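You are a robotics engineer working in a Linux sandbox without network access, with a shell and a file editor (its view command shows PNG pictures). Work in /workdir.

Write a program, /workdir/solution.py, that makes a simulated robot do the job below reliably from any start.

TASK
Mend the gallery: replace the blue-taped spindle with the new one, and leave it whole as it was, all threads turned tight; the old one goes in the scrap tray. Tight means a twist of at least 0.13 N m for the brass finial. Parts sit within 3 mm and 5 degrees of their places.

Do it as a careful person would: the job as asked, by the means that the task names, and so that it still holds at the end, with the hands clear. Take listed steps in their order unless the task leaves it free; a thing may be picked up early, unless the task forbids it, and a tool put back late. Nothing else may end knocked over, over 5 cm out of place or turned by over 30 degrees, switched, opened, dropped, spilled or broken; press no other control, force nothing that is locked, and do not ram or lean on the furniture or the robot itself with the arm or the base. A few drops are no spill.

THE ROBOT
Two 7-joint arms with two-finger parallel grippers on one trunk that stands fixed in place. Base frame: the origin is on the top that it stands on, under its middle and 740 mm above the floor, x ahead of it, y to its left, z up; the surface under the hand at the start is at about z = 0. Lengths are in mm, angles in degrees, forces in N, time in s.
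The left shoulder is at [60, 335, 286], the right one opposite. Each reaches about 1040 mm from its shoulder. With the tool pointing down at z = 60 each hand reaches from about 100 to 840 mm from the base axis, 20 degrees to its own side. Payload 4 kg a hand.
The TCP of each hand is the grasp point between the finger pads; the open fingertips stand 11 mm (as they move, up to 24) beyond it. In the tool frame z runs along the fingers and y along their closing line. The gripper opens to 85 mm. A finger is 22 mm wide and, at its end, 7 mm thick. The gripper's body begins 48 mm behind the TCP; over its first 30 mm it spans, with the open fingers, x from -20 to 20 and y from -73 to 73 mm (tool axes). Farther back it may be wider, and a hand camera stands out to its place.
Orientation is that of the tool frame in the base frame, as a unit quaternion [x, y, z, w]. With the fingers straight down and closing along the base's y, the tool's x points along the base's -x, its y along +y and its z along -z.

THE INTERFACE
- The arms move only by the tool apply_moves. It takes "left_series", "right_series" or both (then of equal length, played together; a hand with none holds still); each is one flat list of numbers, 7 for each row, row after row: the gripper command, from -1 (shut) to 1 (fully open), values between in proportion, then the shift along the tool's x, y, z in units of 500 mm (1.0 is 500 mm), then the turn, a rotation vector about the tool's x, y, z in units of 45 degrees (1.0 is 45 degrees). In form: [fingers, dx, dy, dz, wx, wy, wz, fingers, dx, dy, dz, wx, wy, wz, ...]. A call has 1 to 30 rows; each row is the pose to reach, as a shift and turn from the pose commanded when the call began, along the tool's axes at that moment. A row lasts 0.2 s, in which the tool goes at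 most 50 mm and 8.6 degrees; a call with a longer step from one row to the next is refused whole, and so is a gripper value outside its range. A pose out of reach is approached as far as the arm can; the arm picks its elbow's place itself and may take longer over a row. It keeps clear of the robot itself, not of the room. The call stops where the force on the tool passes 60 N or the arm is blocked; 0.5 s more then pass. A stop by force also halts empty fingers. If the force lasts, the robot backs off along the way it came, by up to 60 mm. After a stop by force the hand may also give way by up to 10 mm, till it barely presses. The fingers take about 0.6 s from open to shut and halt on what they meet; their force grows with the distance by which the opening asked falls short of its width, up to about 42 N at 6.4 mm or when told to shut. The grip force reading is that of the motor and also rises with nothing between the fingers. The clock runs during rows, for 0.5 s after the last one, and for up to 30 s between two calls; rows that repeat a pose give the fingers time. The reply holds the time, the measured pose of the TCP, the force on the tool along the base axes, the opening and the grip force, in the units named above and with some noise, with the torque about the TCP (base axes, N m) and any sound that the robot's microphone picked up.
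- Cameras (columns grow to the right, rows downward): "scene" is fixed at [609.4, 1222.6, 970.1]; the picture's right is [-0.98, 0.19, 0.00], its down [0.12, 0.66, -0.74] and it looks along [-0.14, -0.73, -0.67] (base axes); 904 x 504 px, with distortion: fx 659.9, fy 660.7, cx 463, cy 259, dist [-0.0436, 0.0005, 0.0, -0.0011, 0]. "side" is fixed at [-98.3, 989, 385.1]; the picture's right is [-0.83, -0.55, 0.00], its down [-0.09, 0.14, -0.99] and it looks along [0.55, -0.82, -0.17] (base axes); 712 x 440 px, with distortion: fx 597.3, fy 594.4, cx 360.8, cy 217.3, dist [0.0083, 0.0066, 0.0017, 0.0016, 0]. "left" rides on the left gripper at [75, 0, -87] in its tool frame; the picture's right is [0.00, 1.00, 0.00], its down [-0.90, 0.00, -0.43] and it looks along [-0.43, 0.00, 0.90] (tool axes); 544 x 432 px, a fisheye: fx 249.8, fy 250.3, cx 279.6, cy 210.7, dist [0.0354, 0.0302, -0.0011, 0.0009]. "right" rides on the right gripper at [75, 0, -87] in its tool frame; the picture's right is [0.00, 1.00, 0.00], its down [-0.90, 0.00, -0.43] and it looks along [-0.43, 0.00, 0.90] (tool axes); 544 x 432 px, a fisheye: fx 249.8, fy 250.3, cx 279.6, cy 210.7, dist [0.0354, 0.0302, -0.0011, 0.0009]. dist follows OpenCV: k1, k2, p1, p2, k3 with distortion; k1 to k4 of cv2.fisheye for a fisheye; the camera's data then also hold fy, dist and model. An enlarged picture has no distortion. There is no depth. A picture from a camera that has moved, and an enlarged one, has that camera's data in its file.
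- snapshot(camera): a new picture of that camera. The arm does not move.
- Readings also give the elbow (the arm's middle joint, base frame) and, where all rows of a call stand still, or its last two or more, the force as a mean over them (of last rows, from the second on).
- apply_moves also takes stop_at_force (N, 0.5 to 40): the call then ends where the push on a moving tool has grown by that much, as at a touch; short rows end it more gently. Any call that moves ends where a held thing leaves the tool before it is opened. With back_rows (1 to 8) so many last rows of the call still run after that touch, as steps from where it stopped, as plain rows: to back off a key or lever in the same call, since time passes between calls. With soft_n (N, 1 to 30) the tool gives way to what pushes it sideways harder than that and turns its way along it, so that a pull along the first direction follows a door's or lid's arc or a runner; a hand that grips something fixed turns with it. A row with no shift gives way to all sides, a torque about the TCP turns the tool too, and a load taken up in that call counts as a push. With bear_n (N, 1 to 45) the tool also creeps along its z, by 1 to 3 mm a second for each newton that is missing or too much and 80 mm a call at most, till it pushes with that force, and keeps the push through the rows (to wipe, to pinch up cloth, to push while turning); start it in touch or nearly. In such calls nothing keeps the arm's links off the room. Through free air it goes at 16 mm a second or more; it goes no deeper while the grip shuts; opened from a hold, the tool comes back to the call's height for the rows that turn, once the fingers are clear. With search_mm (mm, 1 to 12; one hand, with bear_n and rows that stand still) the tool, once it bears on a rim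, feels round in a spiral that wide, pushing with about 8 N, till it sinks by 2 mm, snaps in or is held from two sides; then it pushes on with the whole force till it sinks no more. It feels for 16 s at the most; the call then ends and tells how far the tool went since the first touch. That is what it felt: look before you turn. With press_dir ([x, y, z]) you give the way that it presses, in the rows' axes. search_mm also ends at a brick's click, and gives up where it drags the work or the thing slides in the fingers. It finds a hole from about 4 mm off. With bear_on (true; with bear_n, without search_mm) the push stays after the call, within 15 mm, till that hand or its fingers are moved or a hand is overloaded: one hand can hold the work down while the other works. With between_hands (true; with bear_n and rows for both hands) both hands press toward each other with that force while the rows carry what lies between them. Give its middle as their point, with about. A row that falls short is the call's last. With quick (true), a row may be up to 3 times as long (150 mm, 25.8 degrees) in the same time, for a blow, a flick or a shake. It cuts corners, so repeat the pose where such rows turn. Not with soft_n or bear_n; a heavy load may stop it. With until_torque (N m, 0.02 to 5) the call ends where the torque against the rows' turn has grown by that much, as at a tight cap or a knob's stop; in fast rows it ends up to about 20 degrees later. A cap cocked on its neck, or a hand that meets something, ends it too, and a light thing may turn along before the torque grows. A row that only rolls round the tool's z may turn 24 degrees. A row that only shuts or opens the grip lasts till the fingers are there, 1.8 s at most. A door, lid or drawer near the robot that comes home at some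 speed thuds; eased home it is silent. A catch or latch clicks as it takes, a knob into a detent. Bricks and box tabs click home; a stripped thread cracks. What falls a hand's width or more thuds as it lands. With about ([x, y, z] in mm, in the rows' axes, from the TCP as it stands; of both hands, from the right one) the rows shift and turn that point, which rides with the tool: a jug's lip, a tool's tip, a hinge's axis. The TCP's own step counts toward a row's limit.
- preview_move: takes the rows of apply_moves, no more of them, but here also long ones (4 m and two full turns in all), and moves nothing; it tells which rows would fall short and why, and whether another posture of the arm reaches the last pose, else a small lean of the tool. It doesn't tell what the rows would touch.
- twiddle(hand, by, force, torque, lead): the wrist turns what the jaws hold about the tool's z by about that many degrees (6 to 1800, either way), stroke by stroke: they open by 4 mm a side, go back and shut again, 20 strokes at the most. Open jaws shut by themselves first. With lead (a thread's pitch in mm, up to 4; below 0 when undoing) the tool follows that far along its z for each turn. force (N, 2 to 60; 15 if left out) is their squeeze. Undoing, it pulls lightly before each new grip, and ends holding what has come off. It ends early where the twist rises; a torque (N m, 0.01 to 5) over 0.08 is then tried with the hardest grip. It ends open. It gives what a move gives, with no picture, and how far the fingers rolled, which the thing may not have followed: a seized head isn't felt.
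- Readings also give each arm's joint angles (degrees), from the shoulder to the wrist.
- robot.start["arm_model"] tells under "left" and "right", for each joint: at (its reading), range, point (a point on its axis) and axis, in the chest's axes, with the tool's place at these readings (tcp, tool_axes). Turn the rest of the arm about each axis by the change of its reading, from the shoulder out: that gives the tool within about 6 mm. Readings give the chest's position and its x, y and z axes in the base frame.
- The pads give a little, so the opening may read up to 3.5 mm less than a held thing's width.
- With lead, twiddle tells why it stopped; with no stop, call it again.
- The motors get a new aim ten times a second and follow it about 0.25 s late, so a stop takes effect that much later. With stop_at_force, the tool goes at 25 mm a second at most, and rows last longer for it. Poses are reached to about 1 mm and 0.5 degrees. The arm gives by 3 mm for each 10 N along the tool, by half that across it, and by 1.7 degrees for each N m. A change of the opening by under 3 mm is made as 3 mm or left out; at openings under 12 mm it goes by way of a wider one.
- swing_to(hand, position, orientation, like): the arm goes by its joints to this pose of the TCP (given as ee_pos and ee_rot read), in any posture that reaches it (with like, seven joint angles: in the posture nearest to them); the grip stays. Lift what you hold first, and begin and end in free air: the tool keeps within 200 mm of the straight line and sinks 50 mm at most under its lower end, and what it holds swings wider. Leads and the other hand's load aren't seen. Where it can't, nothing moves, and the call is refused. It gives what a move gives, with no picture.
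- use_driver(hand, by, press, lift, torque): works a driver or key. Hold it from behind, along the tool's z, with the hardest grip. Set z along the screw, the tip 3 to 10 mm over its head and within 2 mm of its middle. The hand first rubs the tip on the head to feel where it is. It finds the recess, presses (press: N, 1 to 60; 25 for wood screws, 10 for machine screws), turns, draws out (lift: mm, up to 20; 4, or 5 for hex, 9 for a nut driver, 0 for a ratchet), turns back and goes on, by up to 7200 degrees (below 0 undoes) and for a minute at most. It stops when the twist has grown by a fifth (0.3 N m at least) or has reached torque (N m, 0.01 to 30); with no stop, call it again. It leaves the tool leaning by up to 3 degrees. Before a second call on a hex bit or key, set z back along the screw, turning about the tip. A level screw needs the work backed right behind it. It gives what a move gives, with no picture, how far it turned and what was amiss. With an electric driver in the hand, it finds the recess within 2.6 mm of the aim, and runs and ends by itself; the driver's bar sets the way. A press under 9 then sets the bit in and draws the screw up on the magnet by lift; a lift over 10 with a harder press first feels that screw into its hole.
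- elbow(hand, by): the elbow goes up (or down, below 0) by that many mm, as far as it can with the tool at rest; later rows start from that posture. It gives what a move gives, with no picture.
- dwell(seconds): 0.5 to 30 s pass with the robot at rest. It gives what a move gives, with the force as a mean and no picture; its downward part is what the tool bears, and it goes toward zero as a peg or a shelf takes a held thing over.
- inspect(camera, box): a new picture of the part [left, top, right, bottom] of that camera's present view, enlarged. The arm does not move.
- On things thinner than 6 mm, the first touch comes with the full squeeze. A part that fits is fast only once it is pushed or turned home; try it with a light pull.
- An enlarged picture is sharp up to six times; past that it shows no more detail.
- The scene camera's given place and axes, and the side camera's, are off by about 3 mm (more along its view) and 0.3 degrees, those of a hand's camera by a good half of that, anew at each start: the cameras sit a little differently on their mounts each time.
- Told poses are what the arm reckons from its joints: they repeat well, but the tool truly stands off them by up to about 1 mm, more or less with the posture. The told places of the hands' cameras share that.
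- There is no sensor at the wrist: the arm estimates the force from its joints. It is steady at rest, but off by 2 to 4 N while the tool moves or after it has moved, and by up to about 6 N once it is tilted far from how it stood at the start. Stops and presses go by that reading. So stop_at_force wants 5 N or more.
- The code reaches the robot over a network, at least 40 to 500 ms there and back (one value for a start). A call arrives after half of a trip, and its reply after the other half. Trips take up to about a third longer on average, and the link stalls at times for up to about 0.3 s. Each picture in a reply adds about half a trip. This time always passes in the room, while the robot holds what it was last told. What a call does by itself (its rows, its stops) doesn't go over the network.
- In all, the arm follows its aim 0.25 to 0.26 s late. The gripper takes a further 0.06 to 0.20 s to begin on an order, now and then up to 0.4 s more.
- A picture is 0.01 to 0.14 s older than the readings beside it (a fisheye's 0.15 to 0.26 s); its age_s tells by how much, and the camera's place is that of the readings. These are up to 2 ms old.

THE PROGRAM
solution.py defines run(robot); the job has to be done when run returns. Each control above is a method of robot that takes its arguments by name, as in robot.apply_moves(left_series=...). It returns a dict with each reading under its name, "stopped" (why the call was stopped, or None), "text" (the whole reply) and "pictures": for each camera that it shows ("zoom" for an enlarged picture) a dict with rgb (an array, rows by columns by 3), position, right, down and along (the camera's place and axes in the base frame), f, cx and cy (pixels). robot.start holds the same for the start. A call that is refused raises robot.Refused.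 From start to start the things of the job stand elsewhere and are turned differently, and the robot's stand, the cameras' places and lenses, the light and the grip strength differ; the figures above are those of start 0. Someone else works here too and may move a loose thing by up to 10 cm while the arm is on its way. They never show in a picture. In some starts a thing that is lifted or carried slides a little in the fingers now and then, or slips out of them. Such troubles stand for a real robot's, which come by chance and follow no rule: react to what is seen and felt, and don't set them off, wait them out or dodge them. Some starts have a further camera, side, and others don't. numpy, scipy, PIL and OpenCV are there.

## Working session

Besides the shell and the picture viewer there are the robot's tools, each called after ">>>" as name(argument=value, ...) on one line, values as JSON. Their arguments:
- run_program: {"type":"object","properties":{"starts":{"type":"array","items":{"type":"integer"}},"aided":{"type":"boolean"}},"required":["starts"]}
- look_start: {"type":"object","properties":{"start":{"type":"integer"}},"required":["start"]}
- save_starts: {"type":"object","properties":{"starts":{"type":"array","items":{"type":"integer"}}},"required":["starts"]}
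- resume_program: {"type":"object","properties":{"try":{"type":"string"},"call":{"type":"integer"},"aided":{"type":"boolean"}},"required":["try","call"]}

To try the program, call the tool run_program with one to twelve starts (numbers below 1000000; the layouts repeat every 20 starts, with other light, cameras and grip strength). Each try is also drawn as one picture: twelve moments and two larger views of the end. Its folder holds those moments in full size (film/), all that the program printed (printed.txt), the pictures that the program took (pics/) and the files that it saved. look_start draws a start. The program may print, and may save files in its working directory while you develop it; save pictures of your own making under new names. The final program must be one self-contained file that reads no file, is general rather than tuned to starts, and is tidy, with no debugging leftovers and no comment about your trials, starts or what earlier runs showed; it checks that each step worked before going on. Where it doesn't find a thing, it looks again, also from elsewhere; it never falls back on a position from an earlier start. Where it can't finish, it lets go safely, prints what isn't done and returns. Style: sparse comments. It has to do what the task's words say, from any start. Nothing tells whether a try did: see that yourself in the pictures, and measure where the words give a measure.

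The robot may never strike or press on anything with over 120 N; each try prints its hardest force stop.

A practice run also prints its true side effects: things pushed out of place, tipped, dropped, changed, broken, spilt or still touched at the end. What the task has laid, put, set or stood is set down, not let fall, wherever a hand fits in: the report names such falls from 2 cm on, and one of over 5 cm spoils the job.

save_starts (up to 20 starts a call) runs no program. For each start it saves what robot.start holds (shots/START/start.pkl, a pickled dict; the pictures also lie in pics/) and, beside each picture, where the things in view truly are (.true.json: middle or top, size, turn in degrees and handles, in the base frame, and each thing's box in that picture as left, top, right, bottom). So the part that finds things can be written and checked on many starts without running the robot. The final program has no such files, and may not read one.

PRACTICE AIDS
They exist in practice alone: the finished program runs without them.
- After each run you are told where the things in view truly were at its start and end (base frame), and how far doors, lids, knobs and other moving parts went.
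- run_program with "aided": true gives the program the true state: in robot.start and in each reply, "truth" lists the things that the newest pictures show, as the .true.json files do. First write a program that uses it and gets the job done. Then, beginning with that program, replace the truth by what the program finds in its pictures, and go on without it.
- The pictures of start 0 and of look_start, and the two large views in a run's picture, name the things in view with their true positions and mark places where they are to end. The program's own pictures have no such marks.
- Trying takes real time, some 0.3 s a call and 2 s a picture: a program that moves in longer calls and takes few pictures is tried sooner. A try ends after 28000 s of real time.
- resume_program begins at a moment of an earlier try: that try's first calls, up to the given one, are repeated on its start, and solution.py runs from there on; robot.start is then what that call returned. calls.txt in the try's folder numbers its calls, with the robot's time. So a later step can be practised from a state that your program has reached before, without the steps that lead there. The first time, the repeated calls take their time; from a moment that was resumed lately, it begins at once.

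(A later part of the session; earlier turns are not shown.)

```bash
cd /workdir && cat src/d_arm.py
```

```text
# ---------------------------------------------------------------- arm

class Arm:
    """One arm; `load` is the part that it holds and `hold` that part's pose in the tool frame."""

    def __init__(self, robot, side):
        self.robot, self.side, self.reply = robot, side, robot.start
        self.aim, self.gap = self.pose, self.width
        self.load = self.hold = None
        self.shoulder = np.add(robot.start['chest position'], robot.start['arm_model'][side]['point'][1])

    def reading(self, name):
        return np.array(self.reply[f'{self.side}_{name}'], float)

    @property
    def pose(self):
        return Pose(self.reading('ee_pos'), Rotation.from_quat(self.reading('ee_rot')).as_matrix())

    @property
    def width(self):
        return float(self.reading('width'))

    @property
    def load_pose(self):
        return compose(self.pose, self.hold)

    @property
    def slant(self):
        return math.degrees(math.atan2(self.hold.R[0, 2], -self.hold.R[2, 2]))

    def wrist(self, pose):
        return pose.p - 309.5 * pose.R[:, 2] - self.shoulder

    def has_room(self, pose):
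        """Whether the elbow can fold far enough for this pose of the tool."""
        return np.linalg.norm(self.wrist(pose)) > 247

    def yaw_of(self, pose):
        """The tool's heading, counted so that the wrist never rolls through its stop."""
        return nearest_turn(heading(pose.R), azimuth(self.wrist(pose)))

    def hang(self, R):
        """How far the hand and its load reach below the TCP in that attitude."""
        points = [hand_points(self.gap)] + ([place(self.hold, self.load.shape.hull)] if self.load else [])
        return -(np.vstack(points) @ R[2]).min()

    def tool_for(self, goal, R=None):
        """The pose of the tool that puts the load at `goal`; a turned part may face any way."""
        if not isinstance(self.load.shape, Lathe):
            return compose(goal, inverse(self.hold))
        R = self.aim.R if R is None else R
        R = Rotation.align_vectors([goal.R[:, 2]], [R @ self.hold.R[:, 2]])[0].as_matrix() @ R
        return Pose(goal.p - R @ self.hold.p, R)

    def rows(self, steps):
        rows = []
        for gap, pose in steps:
            shift, turn = compose(inverse(self.aim), pose)
            rows += [min(gap / 42.5 - 1, 1), *(shift / 500), *(rotvec(turn) / 45)]
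        return {f'{self.side}_series': list(map(float, rows))}

    def play(self, steps, **options):
        """Run (gap, pose) rows. True if a touch that was asked for ended them."""
        for k in range(0, len(steps), 30):
            batch, start = steps[k:k + 30], self.aim
            self.reply = self.robot.apply_moves(**self.rows(batch), **options)
            self.gap, self.aim = batch[-1]
            stopped, short = self.reply['stopped'] or '', 'out of reach' in self.reply['text']
            if "row's line" in stopped:
                way = unit(self.aim.p - start.p)
                self.aim = Pose(start.p + way * (way @ (self.pose.p - start.p)), self.aim.R)
            elif stopped or short:
                self.aim = self.pose
            if self.load and (self.width < 4 or 'left the' in stopped):
                raise Trouble(f'the {self.unload().name} slipped out of the fingers')
            if short or stopped and 'stop_at_force' not in options:
                raise Trouble(stopped or 'a pose is out of reach')
            if stopped:
                return True
        return False

    def path(self, targets, gap, step):
        steps, a = [], self.aim
        for target in targets:
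            b = target if isinstance(target, Pose) else Pose(target, a.R)
            ends = [vec(*end.p, yaw, *rotvec(down(yaw).T @ end.R)) for end in (a, b) for yaw in [self.yaw_of(end)]]
            shift, roll, lean = map(np.linalg.norm, np.split(ends[1] - ends[0], (3, 4)))
            count = max(1, math.ceil(shift / step), math.ceil((roll + lean) / 8.4))
            steps += [(gap, Pose(row[:3], down(row[3]) @ spin(row[4:]))) for row in np.linspace(*ends, count + 1)[1:]]
            a = b
        return steps

    def reaches(self, *targets):
        steps = self.path(targets, self.gap, 40)
        steps = steps[::-math.ceil(len(steps) / 30)][::-1]
        return 'would fall short: row' not in self.robot.preview_move(**self.rows(steps))['text']

    def go(self, *targets, gap=None, step=40, **options):
        """Move through poses or points."""
        steps = self.path(targets, self.gap if gap is None else gap, step)
        return self.play(steps + steps[-1:] * (not options), **options)

    def travel(self, pose, gap=None):
        """Go to a pose by a way that passes over the gallery."""
        z = max(GALLERY_CLEAR + max(self.hang(pose.R), self.hang(self.aim.R)), pose.p[2])
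        way = [at_height(self.aim.p, z)] if self.aim.p[2] < z - 1 else []
        way.append(Pose(at_height(pose.p, z), pose.R))
        self.go(*way, *[pose] * bool(z > pose.p[2]), gap=gap)

    def swing(self, pose, **options):
        if self.aim.p[2] < 300:
            self.go(at_height(self.aim.p, 350))
        self.reply = self.robot.swing_to(hand=self.side, position=pose.p.tolist(),
                                         orientation=Rotation.from_matrix(pose.R).as_quat().tolist(), **options)
        self.aim = self.pose

    def straighten(self):
        """A twisted arm runs into its joints' limits; bring its elbow back up."""
        if abs(self.reading('joint angles')[2]) > 40:
            self.swing(Pose(self.shoulder + (330, 0, 70), down(0)), like=[0, 5, 0, 90, 0, 85, 0])

    def settle(self, pose, marks=np.zeros((1, 3)), slack=0.45):
        """Go to a pose. The joints stick, so come at it anew until the tool's `marks` are over their places."""
        self.go(pose)
        for k in range(9):
            now = self.pose
            if apart(place(now, marks), place(pose, marks)).max() < slack + 0.03 * k:
                break
            self.aim = Pose(pose.p + 0.4 * (now.p - pose.p), spin(0.4 * rotvec(now.R @ pose.R.T)) @ pose.R)
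            away = Pose(pose.p + 1.8 * vec(math.cos(2.4 * k), math.sin(2.4 * k), 1), spin(UP * (-1) ** k) @ pose.R)
            self.play([(self.gap, there) for there in (away, away, pose, pose)])

    def feel(self, shift, force=6):
        """Move slowly until something is touched."""
        return self.go(self.aim.p + shift, step=4, stop_at_force=force)

    def grip(self, gap):
        self.play([(gap, self.aim)])

    def unload(self):
        self.load.left_at = place(self.load_pose, self.load.shape.hull).mean(0)
        part, self.load = self.load, None
        return part

    def let_go(self):
        self.grip(self.unload().gap)
        self.go(self.aim.p - 45 * self.aim.R[:, 2], step=15)

    def roll_rows(self, start, by, gap):
        count = math.ceil(abs(by) / 23.5)
        return [(gap, Pose(start.p, start.R @ spin(UP * by * k / count))) for k in range(1, count + 1)]

    def stroke(self, start, by, gap, free_gap, shift):
        """Open, roll back to `start`, grip, shift and roll by that many degrees (clockwise from above)."""
        back = self.yaw_of(self.aim) - self.yaw_of(start)
        rows = [(free_gap, self.aim)] + self.roll_rows(self.aim, back, free_gap)
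        moved = Pose(start.p + shift, start.R)
        rows += [(free_gap, start), (gap, start), (gap, moved)] + self.roll_rows(moved, by, gap)
        self.play(rows)
```

```bash
cd /workdir && cat src/e_job.py
```

```text
# ---------------------------------------------------------------- the job

SEARCH = [0 * X, 0 * X] + [r * vec(math.cos(a), math.sin(a), 0) for r, count in ((1.2, 6), (2.4, 8))
                           for a in np.arange(count) * 2 * np.pi / count]


class Job:
    def __init__(self, robot):
        self.robot, self.arm, self.other = robot, Arm(robot, 'left'), Arm(robot, 'right')
        self.mount = np.zeros(6)
        self.lens = View(robot.start['pictures']['left'], self.mount)
        self.camera = compose(inverse(self.arm.pose), self.lens.told)
        self.finials = [Finial('far finial', POST_X), Finial('near finial', -POST_X)]
        self.rail, self.old, self.new = Rail('rail'), Spindle('old spindle', True), Spindle('new spindle', False)
        self.colours = self.gallery = self.slot = self.setback = None
        self.blocked = []

    # ---- looking

    def look(self):
        return View(self.robot.snapshot(camera='left')['pictures']['left'], self.mount)

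    def zoom(self, point, radius):
        self.lens.told = compose(self.arm.pose, self.camera)
        middle = self.lens.remount(self.mount).project(point)
        half = np.clip(radius / self.lens.pixel_size(point), 45, 200)
        middle = np.clip(middle, half, np.array(self.lens.rgb.shape[1::-1]) - half)
        reply = self.robot.inspect(camera='left', box=[int(v) for v in (*(middle - half), *(middle + half))])
        return View(reply['pictures']['zoom'], self.mount)

    def stand(self, p, yaw):
        self.arm.travel(Pose(p, down(yaw)), None if self.arm.load else 85)

    def look_from(self, p, yaw):
        self.stand(p, yaw)
        return self.look()

    def outward(self, point):
        return azimuth(point - self.arm.shoulder)

    def free_roll(self, point):
        """How far the hand may roll either way from facing outward; less where the shoulder is in the way."""
        return np.interp(apart(point, self.arm.shoulder), (140, 260), (55, 135))

    def from_both_sides(self, point, z, radius=None):
        """Two opposite views from above a point, enlarged if a radius is given."""
        views, outward = [], self.outward(point)
        first = math.copysign(min(self.free_roll(point), 80), self.arm.yaw_of(self.arm.aim) - outward)
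        for roll in (first, -first):
            self.stand(at_height(point, z), outward + roll)
            views.append(self.zoom(point, radius) if radius else self.look())
        return views

    def on_gallery(self, x, y=0.0, z=0.0):
        return compose(self.gallery, upright((x, y, z)))

    @property
    def yaw(self):
        return azimuth(self.gallery.R[:, 0])

    def beside_gallery(self, points):
        x, y, _ = np.moveaxis(place(inverse(self.gallery), points), -1, 0)
        return np.hypot(np.maximum(np.abs(x) - 150, 0), np.maximum(np.abs(y) - 32, 0))

    def find_gallery(self):
        for x, y, z, yaw in ((380, 350, 350, 90), (400, 280, 380, 0), (380, 420, 400, 90), (380, 220, 400, 90)):
            view = self.look_from(vec(x, y, z), yaw)
            self.colours = Colours(view)
            gallery = gallery_in(view, self.colours)
            if gallery:
                return gallery
        raise Trouble('the gallery was not found')

    def find_taped_slot(self):
        for side in (-1, 1):
            view = self.look_from(self.on_gallery(20, 110 * side, 240).p, self.yaw + 90 * side)
            tape = self.colours.mask(view, 'tape')
            blue = [view.find(tape, place(self.gallery, grid([x], [0], range(50, 104, 2)))).sum() for x in SLOTS]
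            if max(blue) > 2 and max(blue) > 3 * sorted(blue)[-2]:
                return SLOTS[int(np.argmax(blue))]
        raise Trouble('no blue tape was seen')

    def calibrate(self, wide):
        """Find the camera's true mount, and the finials, from the wide views and close ones all round."""
        ends = [self.on_gallery(x, z=RAIL_TOP).p for x in (-POST_X, POST_X)]
        sights = [(view, k) for view in wide for k in (0, 1)]
        for roll in (135, 45, -45, -135):
            self.stand(ends[1] + 80 * UP, self.outward(ends[1]) + roll)
            sights.append((self.zoom(ends[1] + BALL, 24), 1))

        def misfit(values):
            spots = [vec(*values[6:8], RAIL_TOP), vec(*values[8:], RAIL_TOP)]
            parts = [values[:3] / 3, values[3:6] / 0.4, [(apart(*spots) - 2 * POST_X) / 0.3]]
            for view, k, pixel in marks:
                off = view.remount(values[:6]).project(spots[k] + BALL) - pixel
                parts.append(np.arcsinh(off * view.pixel_size(spots[k]) / 0.25))
            return np.concatenate(parts)

        for reach in (8, 2):
            marks = []
            for view, k in sights:
                pose, share = fit([view.remount(self.mount)], FINIAL, upright(ends[k]), LEVEL, reach)
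                if share > 0.45:
                    marks.append((view, k, view.project(pose.p + BALL)))
            if len(marks) < 6:
                raise Trouble('the finials could not be measured')
            values = least_squares(misfit, [*self.mount, *ends[0][:2], *ends[1][:2]]).x
            self.mount, ends = values[:6], [vec(*values[6:8], RAIL_TOP), vec(*values[8:], RAIL_TOP)]
        self.gallery = frame_between(*ends)

    def survey(self):
        self.gallery = self.find_gallery()
        self.slot = self.find_taped_slot()
        wide = [self.look_from(self.on_gallery(20, y, 290).p, self.yaw + yaw)
                for y, yaw in ((-70, -90), (0, 0), (70, 90))]
        self.calibrate(wide)
        bench = place(self.gallery, grid(range(-80, 81, 10), range(-200, -79, 10)))
        self.colours.bench = np.median(wide[0].sample(wide[0].project(bench)), 0)
        self.rail.spot = self.choose_spot(self.rail, [view.remount(self.mount) for view in wide], (0, -160))

    def spare_in(self, views):
        for spot in standing_spindles(views, self.colours, BLOCK_FOOT):
            if self.beside_gallery(spot) > 10:
                pose, share = fit(views, SPINDLE, upright(at_height(spot, BLOCK_FOOT)), LEVEL, 8)
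                if share > 0.4:
                    return pose
        return None

    def find_spare(self):
        for x, y, yaw in ((170, -20, 90), (140, -60, 0), (170, 40, -90), (60, -140, 90), (260, -20, 90)):
            spare = self.spare_in([self.look_from(self.on_gallery(x, y, 320).p, self.yaw + yaw)])
            if spare:
                return spare
        self.new.left_at = self.on_gallery(170, -20).p
        raise Trouble('the new spindle was not found')

    def find_tray(self):
        for x, y, yaw in ((215, -30, 90), (260, 60, 0), (280, -100, 90), (120, 0, 90)):
            tray = tray_in(self.look_from(self.on_gallery(x, y, 330).p, self.yaw + yaw), self.colours)
            if tray:
                return tray
        raise Trouble('the scrap tray was not found')

    def search_bench(self, part):
        """Look for a part where it was left, then all round the gallery. Returns its pose and the views, or None."""
        twins = [other.left_at for other in self.finials
                 if part in self.finials and other is not part and other.left_at is not None]
        for station in (part.left_at, *place(self.gallery, vec((0, -110, 0), (0, 60, 0), (200, -40, 0)))):
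            views = self.from_both_sides(station, 260)
            sightings = [(spot, guesses) for spot, guesses in part.sightings(views, self.colours)
                         if self.beside_gallery(spot) > 0 and apart(spot, station) < 220
                         and all(apart(spot, twin) > 20 for twin in twins)]
            for spot, guesses in sorted(sightings[:3], key=lambda sighting: apart(sighting[0], part.left_at)):
                with suppress(Trouble):
                    close = self.from_both_sides(at_height(spot, 14), 215, part.size)
                    pose = measure(part.name, close, part.shape, guesses, (5, 5, 0, 0, 0, 10), 10, 0.55)
                    if part.is_itself(close, self.colours, pose):
                        part.left_at = spot
                        return pose, views + [self.look()]
        return None

    def footprint(self, part):
        return np.outer(np.arange(-part.span, part.span + 1, 10), self.gallery.R[:, 0])

    def choose_spot(self, part, views, wish):
        """Bare bench for a part, on the robot's side of the gallery and with room for the hand."""
        spots = place(self.gallery, grid(range(-100, 111, 5), range(-230, -89, 5)))
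        feet = spots[:, None] + self.footprint(part)
        good = PLAN.at(clearance_in(views, self.colours), feet).min(1) > 30
        good &= [self.arm.has_room(Pose(spot + 23 * UP, down(0))) for spot in spots]
        spare = self.spare_in(views)
        if spare:
            good &= (apart(feet, spare.p).min(1) > 62) & (apart(spots, spare.p) > 88)
        for other in (self.rail, *self.finials):
            if other is not part and other.spot is not None:
                good &= apart(feet[:, :, None], other.spot + self.footprint(other)).min((1, 2)) > 54
        return min(spots[good], key=lambda spot: apart(spot, self.on_gallery(*wish).p), default=None)

    def reserve_spot(self, part, wish):
        views = []
        for x, y in ((-20, -90), (-20, -240), (60, -165)):
            views.append(self.look_from(self.on_gallery(x, y, 260).p, self.yaw))
            part.spot = self.choose_spot(part, views, wish)
            if part.spot is not None:
                return
        raise Trouble(f'there is no free place on the bench for the {part.name}')

    # ---- handling

    def reach_in(self, part, tool, way=-UP):
        """Line up with a grip and move in along `way`, feeling for anything in it."""
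        self.arm.go(Pose(tool.p + way * (way @ (self.arm.aim.p - tool.p)), tool.R), gap=part.gap)
        if self.arm.feel(tool.p - self.arm.aim.p, 10):
            self.blocked.append(tool)
            raise Trouble(f'something is in the way to the {part.name}')
        self.arm.settle(tool, slack=0.7)

    def view_held(self, part, pose):
        point, radius = part.sight
        return self.zoom(place(pose, point), radius)

    def take(self, part, pose, look=True):
        """Shut the fingers on a part and, while it still rests, see just where it is in them."""
        self.arm.grip(0)
        if not part.width - 4 < self.arm.width < part.width + 2:
            raise Trouble(f'the {part.name} is not between the fingers')
        if look:
            pose = measure(part.name, [self.view_held(part, pose)], part.held_shape, [pose], (2, 2, 0, 0, 0, 0.5), 3, 0.4)
        self.arm.load, self.arm.hold = part, compose(inverse(self.arm.pose), pose)

    def draw_out(self, by):
        start = self.arm.aim
        if self.arm.feel(by * UP, 15):
            name = self.arm.load.name
            self.arm.go(start, step=4)
            self.arm.let_go()
            raise Trouble(f'the {name} does not come free')

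    def pick_up(self, part, pose, views):
        """Take a part off the bench with the handiest grip that has room."""
        def cost(ranked):
            rank, tool = ranked
            points = place(tool, hand_points(part.gap))
            points = points[points[:, 2] < GALLERY_CLEAR]
            x, y, z = np.abs(place(inverse(self.gallery), points)).T
            in_gallery = (x < 150) & (y < np.where(z < BASE_TOP + 5, 32, 18))
            hidden = ~self.colours.over_bare_bench(views, points)
            failed = [apart(old.p, tool.p) < 5 and np.linalg.norm(rotvec(old.R.T @ tool.R)) < 5 for old in self.blocked]
            return rank + 2 * max(hidden.sum() - 6, 0) + 30 * (in_gallery.sum() + sum(failed))

        grips = [tool for tool in part.grips(pose) if self.arm.has_room(tool)]
        for _, tool in sorted(enumerate(grips), key=cost):
            if self.arm.reaches(Pose(at_height(tool.p, self.arm.aim.p[2]), tool.R), tool):
                if part.shape is SPINDLE and pose.R[:, 2] @ tool.R[:, 0] > 0:
                    pose = compose(pose, Pose(SPINDLE.length * UP, spin(180 * X)))  # its two ends are alike
                self.reach_in(part, tool)
                self.take(part, pose)
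                part.spot = None
                return
        raise Trouble(f'the {part.name} lies out of reach')

    def check_load(self):
        """See whether the load has slid or tipped in the fingers, and if so keep its new pose in them."""
        part, held, tool = self.arm.load, self.arm.load_pose, self.arm.pose
        view = self.view_held(part, held)
        guesses = [compose(tool, compose(Pose(0 * X, spin(tip * Y)), self.arm.hold)) for tip in (0, -4, 4, -10, 10)]
        pose = measure(part.name, [view], part.held_shape, guesses, (4, 0.5, 4, 0.1, 4, 0.3), 7, 0.4, tool.R)
        local, tangents = part.held_shape.outline(place(inverse(held), view.eye))
        across = unit(np.cross(place(held, local) - view.eye, tangents @ held.R.T))
        moved = np.abs(np.sum((place(pose, local) - place(held, local)) * across, -1))
        if np.percentile(moved, 90) > 0.5:
            self.arm.hold = compose(inverse(tool), pose)

    def hover(self, spot, R):
        """Bring the load's middle over a spot, its underside 45 mm above it."""
        middle = R @ place(self.arm.hold, self.arm.load.shape.hull).mean(0)
        self.arm.travel(Pose(at_height(spot - middle, spot[2] + 45 + self.arm.hang(R)), R))

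    def set_down(self, level):
        touched = self.arm.feel((level - 8 + self.arm.hang(self.arm.aim.R) - self.arm.aim.p[2]) * UP)
        if not touched or self.arm.pose.p[2] - self.arm.hang(self.arm.aim.R) > level + 10:
            raise Trouble(f'the {self.arm.load.name} does not come to rest')
        self.arm.let_go()

    def park(self, part):
        if part.spot is None:
            self.reserve_spot(part, (0, -160) if part is self.rail else (30, -190))
        spot, part.spot = part.spot, None
        turn, lean = part.resting(self.arm.slant)
        self.hover(spot, down(self.yaw + turn, lean))
        with suppress(Trouble):
            self.check_load()
        self.arm.go(Pose(self.arm.aim.p, down(self.yaw + turn, part.resting(self.arm.slant)[1])))
        self.set_down(0)
        part.spot = spot

    def seat(self, locate, lead_in, slack):
        """Lower the held turned part into its place; where it stands proud, look again and feel round."""
        hover = self.arm.aim
        for shift in SEARCH:
            goal = locate()
            self.check_load()
            self.arm.settle(self.arm.tool_for(upright(goal + shift + (lead_in + 3) * UP)), self.arm.hold.p[None])
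            self.arm.feel(-(lead_in + 8) * UP)
            if self.arm.load_pose.p[2] - goal[2] < slack:
                self.arm.let_go()
                return
            self.arm.go(self.arm.aim.p + 10 * UP, hover)
        raise Trouble(f'the {self.arm.load.name} does not go into its place')

    # ---- finials

    def measure_on_post(self, finial):
        """A finial's foot, and by how many degrees it is unscrewed."""
        foot = self.on_gallery(finial.post, z=RAIL_TOP).p
        views = self.from_both_sides(foot + BALL + 3 * UP, RAIL_TOP + 82, 26)
        guesses = [upright(foot + z * UP) for z in (0, 3, 6)]
        foot = measure(finial.name, views, FINIAL, guesses, (3, 3, 3, 0, 0, 0), 5, 0.5).p
        if finial.seated is None:
            finial.seated = foot[2]
        return foot, (foot[2] - finial.seated) / PITCH * 360

    def measure_stud(self, finial):
        post = self.on_gallery(finial.post, z=POST_TOP)
        return measure('stud', [self.zoom(post.p + 18 * UP, 16)], STUD_END, [post], (2, 2, 0, 0, 0, 0), 4, 0.5).p

    def see_stud_bare(self, finial):
        above = self.on_gallery(finial.post, z=RAIL_TOP + 80).p
        self.stand(above, self.outward(above))
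        self.measure_stud(finial)

    def turning_grip(self, foot, roll):
        """Close to the shoulder the grip is higher up the ball and leans outward."""
        yaw, away = self.outward(foot) + roll, spin(UP * self.outward(foot)) @ Y
        tool = around_ball(foot + BALL, yaw, 0, 14)
        for lean in np.arange(0, 8, 0.25):
            if self.arm.has_room(tool):
                break
            R = spin(away * lean) @ down(yaw)
            tool = Pose(foot + BALL - 19 * R[:, 2], R)
        return tool

    def turn_finial(self, finial, foot, by):
        """Turn a finial stroke by stroke, following its thread; clockwise above zero."""
        half = math.copysign(self.free_roll(foot), by)
        count = math.ceil(by / (2 * half))
        self.reach_in(finial, self.turning_grip(foot, half))
        for k in range(count):
            z = np.clip(foot[2] - PITCH * by * k / count / 360, RAIL_TOP, RAIL_TOP + THREAD_TURNS * PITCH)
            push = 0.3 if by < 0 else -0.7 if k else -1.5
            self.arm.stroke(self.turning_grip(at_height(foot, z), half), by / count, 20 if k else 0, finial.gap, push * UP)

    def leave_finial(self, finial):
        self.arm.grip(finial.gap)
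        self.arm.go(self.arm.aim.p + 40 * UP, step=15)

    def unscrew(self, finial):
        for _ in range(4):
            foot, undone = self.measure_on_post(finial)
            rest = THREAD_TURNS * 360 - undone
            self.turn_finial(finial, foot, -rest if rest > 500 else -max(rest, 0) - 300)
            self.leave_finial(finial)
            if rest <= 500:
                return
        raise Trouble(f'the {finial.name} does not come loose')

    def lift_finial(self, finial):
        self.reserve_spot(finial, (0.3 * finial.post, -98))
        foot = at_height(self.measure_on_post(finial)[0], RAIL_TOP + THREAD_TURNS * PITCH)
        self.reach_in(finial, around_ball(foot + BALL, self.outward(foot) - 15, FINIAL_LEAN))
        self.take(finial, upright(foot))
        self.arm.go(around_ball(foot + BALL + UP, self.outward(foot) + 15, FINIAL_LEAN))
        self.draw_out(12)

    def place_finial(self, finial):
        if abs(self.arm.slant + FINIAL_LEAN) > 10:
            raise Trouble(f'the {finial.name} is held askew')
        foot = self.on_gallery(finial.post, z=RAIL_TOP + THREAD_TURNS * PITCH).p
        self.arm.travel(self.arm.tool_for(upright(foot + 40 * UP), down(self.outward(foot), FINIAL_LEAN)))
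        self.seat(lambda: at_height(self.measure_stud(finial), foot[2]), STUD_TOP - foot[2], 1.5)
        finial.spot = None

    def tighten(self, finial, foot):
        """Short strokes with the hardest grip, whose pads slip before the thread can strip."""
        start = self.turning_grip(at_height(foot, RAIL_TOP), 20)
        self.arm.stroke(start, 40, finial.gap, finial.gap, 0 * UP)
        idle, tight = self.arm.reading('moment')[2], 0
        for _ in range(7):
            self.arm.stroke(start, 40, 0, finial.gap, 0 * UP)
            tight += self.arm.reading('moment')[2] - idle > 0.18
            if tight == 2:
                return True
        return False

    def screw_down(self, finial):
        foot, undone = self.measure_on_post(finial)
        for _ in range(4):
            self.turn_finial(finial, foot, THREAD_TURNS * 360 if undone > 1850 else max(undone, 20))
            felt = self.tighten(finial, foot)
            self.leave_finial(finial)
            foot, undone = self.measure_on_post(finial)
            if felt and undone < 280:
                return
        raise Trouble(f'the {finial.name} does not come tight')

    # ---- rail

    def measure_posts(self, _=None):
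        """The far post, seen from straight above, sets the gallery's place; the near one its direction."""
        self.stand(self.on_gallery(8, z=225).p, self.yaw)
        near, far = [measure('post', [self.zoom(top.p + 10 * UP, 24)], POST, [top], (3, 3, 0, 0, 0, 0), 5, 0.45).p
                     for top in (self.on_gallery(x, z=POST_TOP) for x in (-POST_X, POST_X))]
        self.gallery = frame_between(far - 2 * POST_X * unit(far - near), far)

    def measure_on_posts(self, rail):
        home = self.on_gallery(0, z=POST_TOP)
        views = self.from_both_sides(home.p + 14 * UP, 260, rail.size)
        guesses = [self.on_gallery(0, z=POST_TOP + z) for z in (0, 8, 23)]
        return measure('rail', views, RAIL, guesses, (2, 2, 1.9, 0, 1, 0.5), 4, 0.4)

    def see_rail_home(self, rail):
        if place(self.measure_on_posts(rail), np.outer((-POST_X, POST_X), X))[:, 2].max() > POST_TOP + 3:
            raise Trouble('the rail stands proud')

    def lift_rail(self, rail):
        self.reserve_spot(rail, (0, -160))
        pose = self.measure_on_posts(rail)
        self.reach_in(rail, compose(upright(pose.p, azimuth(pose.R[:, 0])), Pose(vec(8, 0, 23), down(0))))
        self.take(rail, pose, look=False)
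        self.draw_out(32)

    def hole_shift(self, rail):
        """How far along the held rail its far hole shows from where it should; tipping shifts it."""
        held = self.arm.load_pose
        pose = measure('rail', [self.view_held(rail, held)], RAIL_HOLE, [held], (3, 1, 0, 0, 0, 0), 5, 0.4, held.R)
        return (pose.p - held.p) @ held.R[:, 0]

    def fit_rail(self, rail):
        """A rail that lands on a stud tips in the fingers, and would jam if pushed on."""
        self.arm.travel(self.arm.tool_for(self.on_gallery(0, -90, STUD_TOP + 25)))
        self.check_load()
        self.arm.go(self.arm.tool_for(self.on_gallery(0, 0, STUD_TOP + 25)))
        holes = place(self.arm.hold, np.outer((-POST_X, POST_X), X))
        self.arm.settle(self.arm.tool_for(self.on_gallery(0, 0, STUD_TOP + 4)), holes)
        before = self.hole_shift(rail)
        if abs(before) < 1.2 and not self.arm.feel(-10 * UP) and abs(self.hole_shift(rail) - before) < 0.9:
            self.arm.feel(-22 * UP, 8)
        if self.arm.load_pose.p[2] > POST_TOP + 3:
            self.arm.go(at_height(self.arm.aim.p, STUD_TOP + 45), step=5)
            raise Trouble('the rail does not go onto its studs')
        self.arm.let_go()
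        rail.spot = None

    # ---- spindles

    def pull_old(self, spindle):
        pose, R = self.on_gallery(self.slot, z=SPINDLE_FOOT), down(self.yaw + 90, 55)
        self.arm.travel(Pose(pose.p + 92 * UP - 69 * R[:, 2], R), spindle.gap)
        pose = measure(spindle.name, [self.zoom(pose.p + 60 * UP, 60)], SPINDLE, [pose], (1, 0.3, 0, 0, 0, 0), 2, 0.25)
        self.reach_in(spindle, Pose(pose.p + 92 * UP - 14 * R[:, 2], R), R[:, 2])
        self.take(spindle, pose, look=False)
        self.draw_out(20)

    def scrap(self, spindle):
        tray = self.find_tray()
        yaw = nearest_turn(azimuth(tray.R[:, 0]), -90, 180)
        self.hover(tray.p + 4 * UP, down(yaw, spindle.resting(self.arm.slant)[1]))
        floor = place(tray, grid(range(-72, 73, 4), range(-32, 33, 4)))
        if self.colours.over_bare_bench([self.look()], floor).mean() > 0.06:
            raise Trouble('the scrap tray has moved')
        self.set_down(4)

    def see_scrapped(self, _):
        tray = self.find_tray()
        view = self.zoom(at_height(tray.p, 15), 100)
        floor = place(tray, grid(range(-60, 61, 2), range(-44, 45, 2), [15]))
        if view.find(self.colours.mask(view, 'tape'), floor).sum() < 15:
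            raise Trouble('the old spindle is not in the tray')

    def pull_spare(self, spindle):
        guess, R = self.find_spare(), down(self.yaw + 90)
        self.arm.travel(Pose(guess.p + 150 * UP, R), spindle.gap + 10)
        pose = measure(spindle.name, [self.zoom(guess.p + 65 * UP, 36)], SPINDLE, [guess], (4, 4, 0, 1, 1, 0), 6, 0.5)
        self.reach_in(spindle, Pose(place(pose, 99 * UP), R))
        self.take(spindle, pose)
        self.draw_out(20)

    def fit_spare(self, spindle):
        mouth = self.on_gallery(self.slot, z=BASE_TOP)

        def locate():
            return measure('socket', [self.zoom(mouth.p, 16)], SOCKET, [mouth], (2, 2, 0, 0, 0, 0), 3, 0.5).p - TENON * UP

        if spindle.may_rest(self.arm.slant):
            raise Trouble('the new spindle is held askew')
        self.arm.travel(self.arm.tool_for(upright(mouth.p + 45 * UP), down(self.yaw + 90, -self.arm.slant)))
        self.seat(locate, TENON, 3.5)

    def see_fitted(self, spindle):
        home = self.on_gallery(self.slot, z=SPINDLE_FOOT)
        self.stand(home.p + 150 * UP, self.yaw + 90)
        measure(spindle.name, [self.zoom(home.p + 63 * UP, 36)], SPINDLE, [home], (1, 1, 0.5, 2, 2, 0), 3, 0.45)

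    # ---- the whole

    def make_room(self):
        aside = Pose(vec(340, -300, 400), down(135))
        try:
            self.other.go(at_height(self.other.aim.p, 400), aside)
        except Trouble:
            self.other.swing(aside)

    def back_off(self):
        if not self.arm.load:
            self.arm.grip(max(self.arm.gap, self.arm.width + 12))
        self.arm.go(at_height(self.arm.aim.p, max(self.arm.aim.p[2], GALLERY_CLEAR + self.arm.hang(self.arm.aim.R))),
                    step=20)

    def attempt(self, step, *args):
        """Whether a step works; if not, the hand is drawn clear."""
        troubles = (Trouble, self.robot.Refused)
        with suppress(*troubles):
            if not self.arm.load:
                self.arm.straighten()
        try:
            step(*args)
            return True
        except troubles as trouble:
            self.setback = trouble
        with suppress(*troubles):
            self.back_off()
        return False

    def persist(self, step, *args):
        return any(self.attempt(step, *args) for _ in range(4))

    def bring(self, part, take_from_home, deliver):
        if not self.arm.load:
            found = part.left_at is not None and self.search_bench(part)
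            if found:
                self.pick_up(part, *found)
            else:
                take_from_home(part)
        deliver(part)

    def move(self, part, take_from_home, deliver, check, prepare=None):
        """Bring a part until the check passes; after a setback it is put down and taken anew."""
        for _ in range(7):
            if prepare and not self.arm.load:
                self.attempt(prepare)
            self.attempt(self.bring, part, take_from_home, deliver)
            if self.arm.load and part.may_rest(self.arm.slant):
                self.attempt(self.park, part)
            if not self.arm.load and self.attempt(check, part):
                return True
        return False

    def steps(self):
        yield 'move the other arm aside', self.persist, self.make_room
        yield 'find the gallery', self.persist, self.survey
        for finial in self.finials:
            yield f'unscrew the {finial.name}', self.persist, self.unscrew, finial
            yield f'take off the {finial.name}', self.move, finial, self.lift_finial, self.park, self.see_stud_bare
        yield 'take off the rail', self.move, self.rail, self.lift_rail, self.park, self.measure_posts
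        yield 'scrap the old spindle', self.move, self.old, self.pull_old, self.scrap, self.see_scrapped
        yield 'fit the new spindle', self.move, self.new, self.pull_spare, self.fit_spare, self.see_fitted
        yield 'put the rail back', self.move, self.rail, self.lift_rail, self.fit_rail, self.see_rail_home, self.measure_posts
        for finial in self.finials:
            yield f'put on the {finial.name}', self.move, finial, self.lift_finial, self.place_finial, self.measure_on_post
            yield f'tighten the {finial.name}', self.persist, self.screw_down, finial

    def put_down_here(self):
        self.arm.feel(-self.arm.aim.p[2] * UP)
        self.arm.let_go()

    def withdraw(self):
        if self.arm.load:
            self.attempt(self.park, self.arm.load)
        if self.arm.load:
            self.attempt(self.put_down_here)
        self.attempt(self.stand, vec(380, 350, 330), 0)


def run(robot):
    job = Job(robot)
    steps = list(job.steps())
    while steps and steps[0][1](*steps[0][2:]):
        steps.pop(0)
    if steps:
        print(f'Stopped: {job.setback}. Not done:', ', '.join(step[0] for step in steps))
    job.withdraw()
```

```bash
cd /workdir && cat src/z_debug.py inj.py mk.sh lg.sh ov.py ed.py; ls runs/022_start25 runs/022_start3
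```

```text
# ======== debugging wrapper (not part of the final program)
import pickle, traceback, inspect as _ins
_LOG=open('dbg.txt','w'); _FITS=[]; _N=[0]; _JOB=[]; _TRUTH={}
np.set_printoptions(suppress=True,linewidth=200)
def _say(*a): print(*a,file=_LOG,flush=True)
def _who():
    return '/'.join([f.function for f in _ins.stack()[2:12][::-1] if f.function[0] not in '_<' and f.function not in('run','measure','go','play','travel','attempt','persist','move','bring','stand','look_from','look','zoom','g','view_held','from_both_sides') and f.filename==_who.__code__.co_filename])
_fit0=fit
def _fit(views,shape,guess,give,reach,axes=np.eye(3)):
    r=_fit0(views,shape,guess,give,reach,axes); w=_who()
    name=[k for k,v in globals().items() if v is shape][0]
    _say('  FIT',len(_FITS),w,name,r[0].p.round(2),'d',(r[0].p-guess.p).round(2),'rot',rotvec(r[0].R@guess.R.T).round(2),'share %.2f'%r[1])
    _FITS.append(dict(who=w,shape=name,pics=[v.lens['_n'] for v in views],eyes=[(v.eye,v.axes) for v in views],pose=tuple(r[0]),guess=tuple(guess),give=give,reach=reach,axes=axes,share=r[1]))
    return r
fit=_fit
_play0=Arm.play
_INJECT=[]
def _play(self,steps,**o):
    try:
        for inj in list(_INJECT):
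            if self.load and inj['part'] in self.load.name and inj['who'] in _who():
                _INJECT.remove(inj); _inject(self,**inj)
        return _play0(self,steps,**o)
    finally:
        P=self.pose; r=self.reply
        _say('#%d'%_N[0],r.get('t'),_who(),P.p,'e',(P.p-self.aim.p).round(1),'yaw %.1f'%self.yaw_of(P),np.degrees(P.R[:2,2]).round(1),'F',r[self.side+'_force'],'Mz',r[self.side+'_moment'][2],'w',self.width,r[self.side+'_grasp_force'],'j',np.round(r[self.side+'_joint angles']).astype(int),(r['stopped'] or '')[:150],*[l[:200] for l in r['text'].split('\n') if 'sound' in l or 'out of reach' in l])
Arm.play=_play
def _inject(arm,part,who,at,yaw=0,lean=0):
    J=_JOB[0]; load=arm.load; back=arm.aim; _say('INJECT',part,who,at); print('INJECT',part,at)
    arm.travel(Pose(J.on_gallery(*at).p,down(yaw,lean))); arm.load=None
    arm.grip(load.gap+10); arm.go(arm.aim.p+60*UP); arm.grip(0); arm.travel(Pose(at_height(back.p,max(back.p[2],220)),back.R)); arm.load=load
    arm.grip(0)
_cl0=Job.check_load
def _cl(self,*a,**k):
    h=self.arm.hold; m=_cl0(self,*a,**k); _say('  MOVED',h is not self.arm.hold,h.p.round(1),'slant %.1f'%self.arm.slant,'hold',self.arm.hold.p.round(1)); return m
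Job.check_load=_cl
_at0=Job.attempt
def _at(self,step,*a):
    ok=_at0(self,step,*a)
    if not ok:
        m=('FAILED',step.__name__,*[x.name for x in a[:1]],'|',str(self.setback)[:150],'| t',self.arm.reply.get('t'),'#%d'%_N[0]); _say(*m); print(*m)
    return ok
Job.attempt=_at
class _Spy:
    def __init__(s,r): s._r=r; s.start=r.start; s.Refused=r.Refused; s.pics=[]
    def __getattr__(s,k):
        f=getattr(s._r,k)
        def g(**kw):
            r=f(**kw); _N[0]+=1
            for p in (r.get('pictures') or {}).values():
                p['_n']=len(s.pics); s.pics.append(dict(p,rgb=cv2.imencode('.png',p['rgb'])[1],who=_who(),call=_N[0]))
                _say('#%d'%_N[0],'PIC',p['_n'],k,_who(),*[(t['name'][:9],t.get('centre'),t['yaw'],t.get('tilt')) for t in r.get('truth') or [] if any(n in t['name'] for n in('finial','spindle','rail','base'))])
            if k=='preview_move': _say('#%d'%_N[0],'PREVIEW',r['text'][:160].replace('\n',' '))
            if k=='swing_to': _say('#%d'%_N[0],'SWING',r.get('t'),r.get(kw['hand']+'_joint angles'),r['stopped'])
            return r
        return g
_init0=Job.__init__
def _init(self,r): _JOB.append(self); _init0(self,r)
Job.__init__=_init
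_run=run
def run(robot):
    spy=_Spy(robot)
    _INJECT.extend(_PLANS.get(round(robot.start['left_ee_pos'][0],1),[]))
    try: _run(spy)
    except Exception as e:
        _say(traceback.format_exc()); print('EXC',repr(e)[:200],[f.name for f in traceback.extract_tb(e.__traceback__)][3:])
    finally:
        J=_JOB[0]
        pickle.dump(dict(pics=spy.pics,fits=_FITS,mount=J.mount,grey=getattr(J.colours,'grey',0),bench=getattr(J.colours,'bench',0),gallery=J.gallery and tuple(J.gallery)),open('dbg.pkl','wb'))
_PLANS={412.6: [{'part': 'old', 'who': 'scrap', 'at': (60, -40, 250), 'yaw': 90, 'lean': 55}, {'part': 'far', 'who': 'place_finial', 'at': (-20, -150, 70), 'yaw': 0, 'lean': 55}], 370.5: [{'part': 'new', 'who': 'fit_spare', 'at': (120, -20, 291), 'yaw': 90, 'lean': 0}, {'part': 'near', 'who': 'place_finial', 'at': (-100, -70, 215), 'yaw': 0, 'lean': 8}], 422.9: [{'part': 'rail', 'who': 'fit_rail', 'at': (10, -180, 150), 'yaw': 12, 'lean': 0}, {'part': 'far', 'who': 'place_finial', 'at': (60, -120, 70), 'yaw': -90, 'lean': -50}], 367.1: [{'part': 'new', 'who': 'fit_spare', 'at': (190, -130, 125), 'yaw': 0, 'lean': 25}, {'part': 'old', 'who': 'scrap', 'at': (200, 40, 200), 'yaw': 90, 'lean': 55}]}
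import pickle,re,sys
def plans(P):
    out={round(pickle.load(open(f'/workdir/shots/{s}/start.pkl','rb'))['left_ee_pos'][0],1):[dict(zip(('part','who','at','yaw','lean'),i)) for i in v] for s,v in P.items()}
    assert len(out)==len(P)
    s=open('/workdir/src/z_debug.py').read()
    s=s[:s.index('\n_PLANS=')]+'\n_PLANS='+repr(out)+'\n'
    open('/workdir/src/z_debug.py','w').write(s)
cd /workdir; cat src/[a-e]_*.py > clean.py; cat clean.py src/z_debug.py > solution.py; python3 -c "import ast;ast.parse(open('solution.py').read())"; wc -l clean.py
#!/bin/sh
# lg.sh run from to [width]
awk -v a=$2 -v b=$3 '/^#/{n=substr($1,2)+0} n>=a&&n<=b' runs/$1/dbg.txt | sed -E 's/ +/ /g; s/\[ /[/g; s/ \]/]/g; s/(PIC [0-9]+ [a-z]+ [^ ]+).*/\1/' | cut -c1-${4:-210}
from dev import *
def load(run):
    d=pickle.load(open(f'runs/{run}/dbg.pkl','rb'))
    for p in d['pics']: p['rgb']=cv2.imdecode(p['rgb'],1)
    return d
def views_of(d,f):
    V=[]
    for n,(e,a) in zip(f['pics'],f['eyes']):
        v=View(d['pics'][n],np.zeros(6)); v.eye,v.axes=e,a; V.append(v)
    return V
def tiles(run,sel,size=330,d=None):
    d=d or load(run); ims=[]
    for i,f in enumerate(d['fits']):
        if sel(i,f):
            for v in views_of(d,f):
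                ims.append(label(overlay(v,[(globals()[f['shape']],Pose(*f['pose']))],size=size),f"{run[-7:]} {i} {f['who'][-22:]} {f['share']:.2f}"))
    return ims
if __name__=='__main__':
    run=sys.argv[1]; ids=eval(sys.argv[2]); cols=int(sys.argv[3]); size=int(sys.argv[4])
    mont(tiles(run,lambda i,f:i in ids,size),'pics/m.png',cols,size)
def sub(p,*pairs):
    p='/workdir/src/'+p; s=open(p).read()
    for a,b in zip(pairs[::2],pairs[1::2]):
        assert s.count(a)==1,(s.count(a),a)
        s=s.replace(a,b)
    open(p,'w').write(s)
def cut(p,a,b,new):
    p='/workdir/src/'+p; s=open(p).read(); i=s.index(a); j=s.index(b,i)
    open(p,'w').write(s[:i]+new+s[j:])
runs/022_start25:
calls.txt
dbg.pkl
dbg.txt
film
film.png
pics
printed.txt
solution.py

runs/022_start3:
calls.txt
dbg.pkl
dbg.txt
film
film.png
pics
printed.txt
solution.py
```

```bash
cd /workdir && for s in 25 3 0 6 4 29; do echo == $s; grep -n -E "FAILED|INJECT" runs/022_start$s/dbg.txt | cut -c1-150 | head -14; done
```

```text
== 25
364:FAILED bring far finial | the far finial slipped out of the fingers | t 611.4 #255
374:FAILED measure_on_post far finial | the far finial is not where it should be | t 621.6 #261
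407:FAILED bring far finial | the far finial is held askew | t 658.9 #280
417:FAILED measure_on_post far finial | the far finial is not where it should be | t 670.8 #286
449:FAILED bring far finial | the far finial is held askew | t 711.2 #304
473:FAILED measure_on_post far finial | the far finial is not where it should be | t 740.0 #318
504:FAILED bring far finial | the far finial is held askew | t 778.3 #335
528:FAILED measure_on_post far finial | the far finial is not where it should be | t 805.2 #349
559:FAILED bring far finial | the far finial is held askew | t 843.6 #366
583:FAILED measure_on_post far finial | the far finial is not where it should be | t 870.6 #380
614:FAILED bring far finial | the far finial is held askew | t 909.0 #397
638:FAILED measure_on_post far finial | the far finial is not where it should be | t 935.6 #411
669:FAILED bring far finial | the far finial is held askew | t 973.9 #428
693:FAILED measure_on_post far finial | the far finial is not where it should be | t 1000.6 #442
== 3
249:INJECT new fit_spare (120, -20, 291)
259:FAILED bring new spindle | the new spindle slipped out of the fingers | t 456.4 #184
265:FAILED see_fitted new spindle | the new spindle is not where it should be | t 461.4 #188
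512:INJECT near place_finial (-100, -70, 215)
522:FAILED bring near finial | the near finial slipped out of the fingers | t 836.6 #365
532:FAILED measure_on_post near finial | the near finial is not where it should be | t 845.5 #371
563:FAILED bring near finial | the near finial is held askew | t 879.7 #388
587:FAILED measure_on_post near finial | the near finial is not where it should be | t 905.4 #402
618:FAILED bring near finial | the near finial is held askew | t 941.2 #419
644:FAILED measure_on_post near finial | the near finial is not where it should be | t 971.6 #435
675:FAILED bring near finial | the near finial is held askew | t 1005.1 #452
699:FAILED measure_on_post near finial | the near finial is not where it should be | t 1030.0 #466
730:FAILED bring near finial | the near finial is held askew | t 1065.8 #483
756:FAILED measure_on_post near finial | the near finial is not where it should be | t 1096.2 #499
== 0
235:INJECT old scrap (60, -40, 250)
245:FAILED bring old spindle | the old spindle slipped out of the fingers | t 482.8 #165
251:FAILED see_scrapped old spindle | the old spindle is not in the tray | t 489.4 #170
333:FAILED bring old spindle | the old spindle is not where it should be | t 636.4 #238
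341:FAILED see_scrapped old spindle | the old spindle is not in the tray | t 649.9 #245
419:FAILED bring old spindle | the old spindle is not where it should be | t 795.9 #311
425:FAILED see_scrapped old spindle | the old spindle is not in the tray | t 803.9 #316
503:FAILED bring old spindle | the old spindle is not where it should be | t 950.8 #382
511:FAILED see_scrapped old spindle | the old spindle is not in the tray | t 962.1 #389
593:FAILED bring old spindle | the old spindle is not where it should be | t 1110.5 #457
599:FAILED see_scrapped old spindle | the old spindle is not in the tray | t 1117.2 #462
681:FAILED bring old spindle | the old spindle is not where it should be | t 1264.1 #530
687:FAILED see_scrapped old spindle | the old spindle is not in the tray | t 1271.4 #535
765:FAILED bring old spindle | the old spindle is not where it should be | t 1420.3 #600
== 6
228:INJECT old scrap (200, 40, 200)
238:FAILED bring old spindle | the old spindle slipped out of the fingers | t 420.2 #164
244:FAILED see_scrapped old spindle | the old spindle is not in the tray | t 425.0 #169
326:FAILED bring old spindle | the old spindle is not where it should be | t 546.8 #237
334:FAILED see_scrapped old spindle | the old spindle is not in the tray | t 556.3 #244
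416:FAILED bring old spindle | the old spindle is not where it should be | t 677.9 #312
424:FAILED see_scrapped old spindle | the old spindle is not in the tray | t 691.2 #319
506:FAILED bring old spindle | the old spindle is not where it should be | t 812.8 #387
514:FAILED see_scrapped old spindle | the old spindle is not in the tray | t 822.3 #394
592:FAILED bring old spindle | the old spindle is not where it should be | t 944.8 #460
598:FAILED see_scrapped old spindle | the old spindle is not in the tray | t 951.0 #465
680:FAILED bring old spindle | the old spindle is not where it should be | t 1071.9 #533
688:FAILED see_scrapped old spindle | the old spindle is not in the tray | t 1081.3 #540
770:FAILED bring old spindle | the old spindle is not where it should be | t 1202.2 #608
== 4
297:INJECT rail fit_rail (10, -180, 150)
307:FAILED bring rail | the rail slipped out of the fingers | t 580.1 #221
317:FAILED see_rail_home rail | the rail is not where it should be | t 592.1 #227
395:INJECT far place_finial (60, -120, 70)
399:FAILED bring far finial | stopped in row 17 (left hand): the force on the tool passed its limit at 62 N (the readings are from after the stop); th
425:FAILED measure_on_post far finial | the far finial is not where it should be | t 733.8 #295
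== 29
244:FAILED bring old spindle | the scrap tray has moved | t 468.9 #172
```

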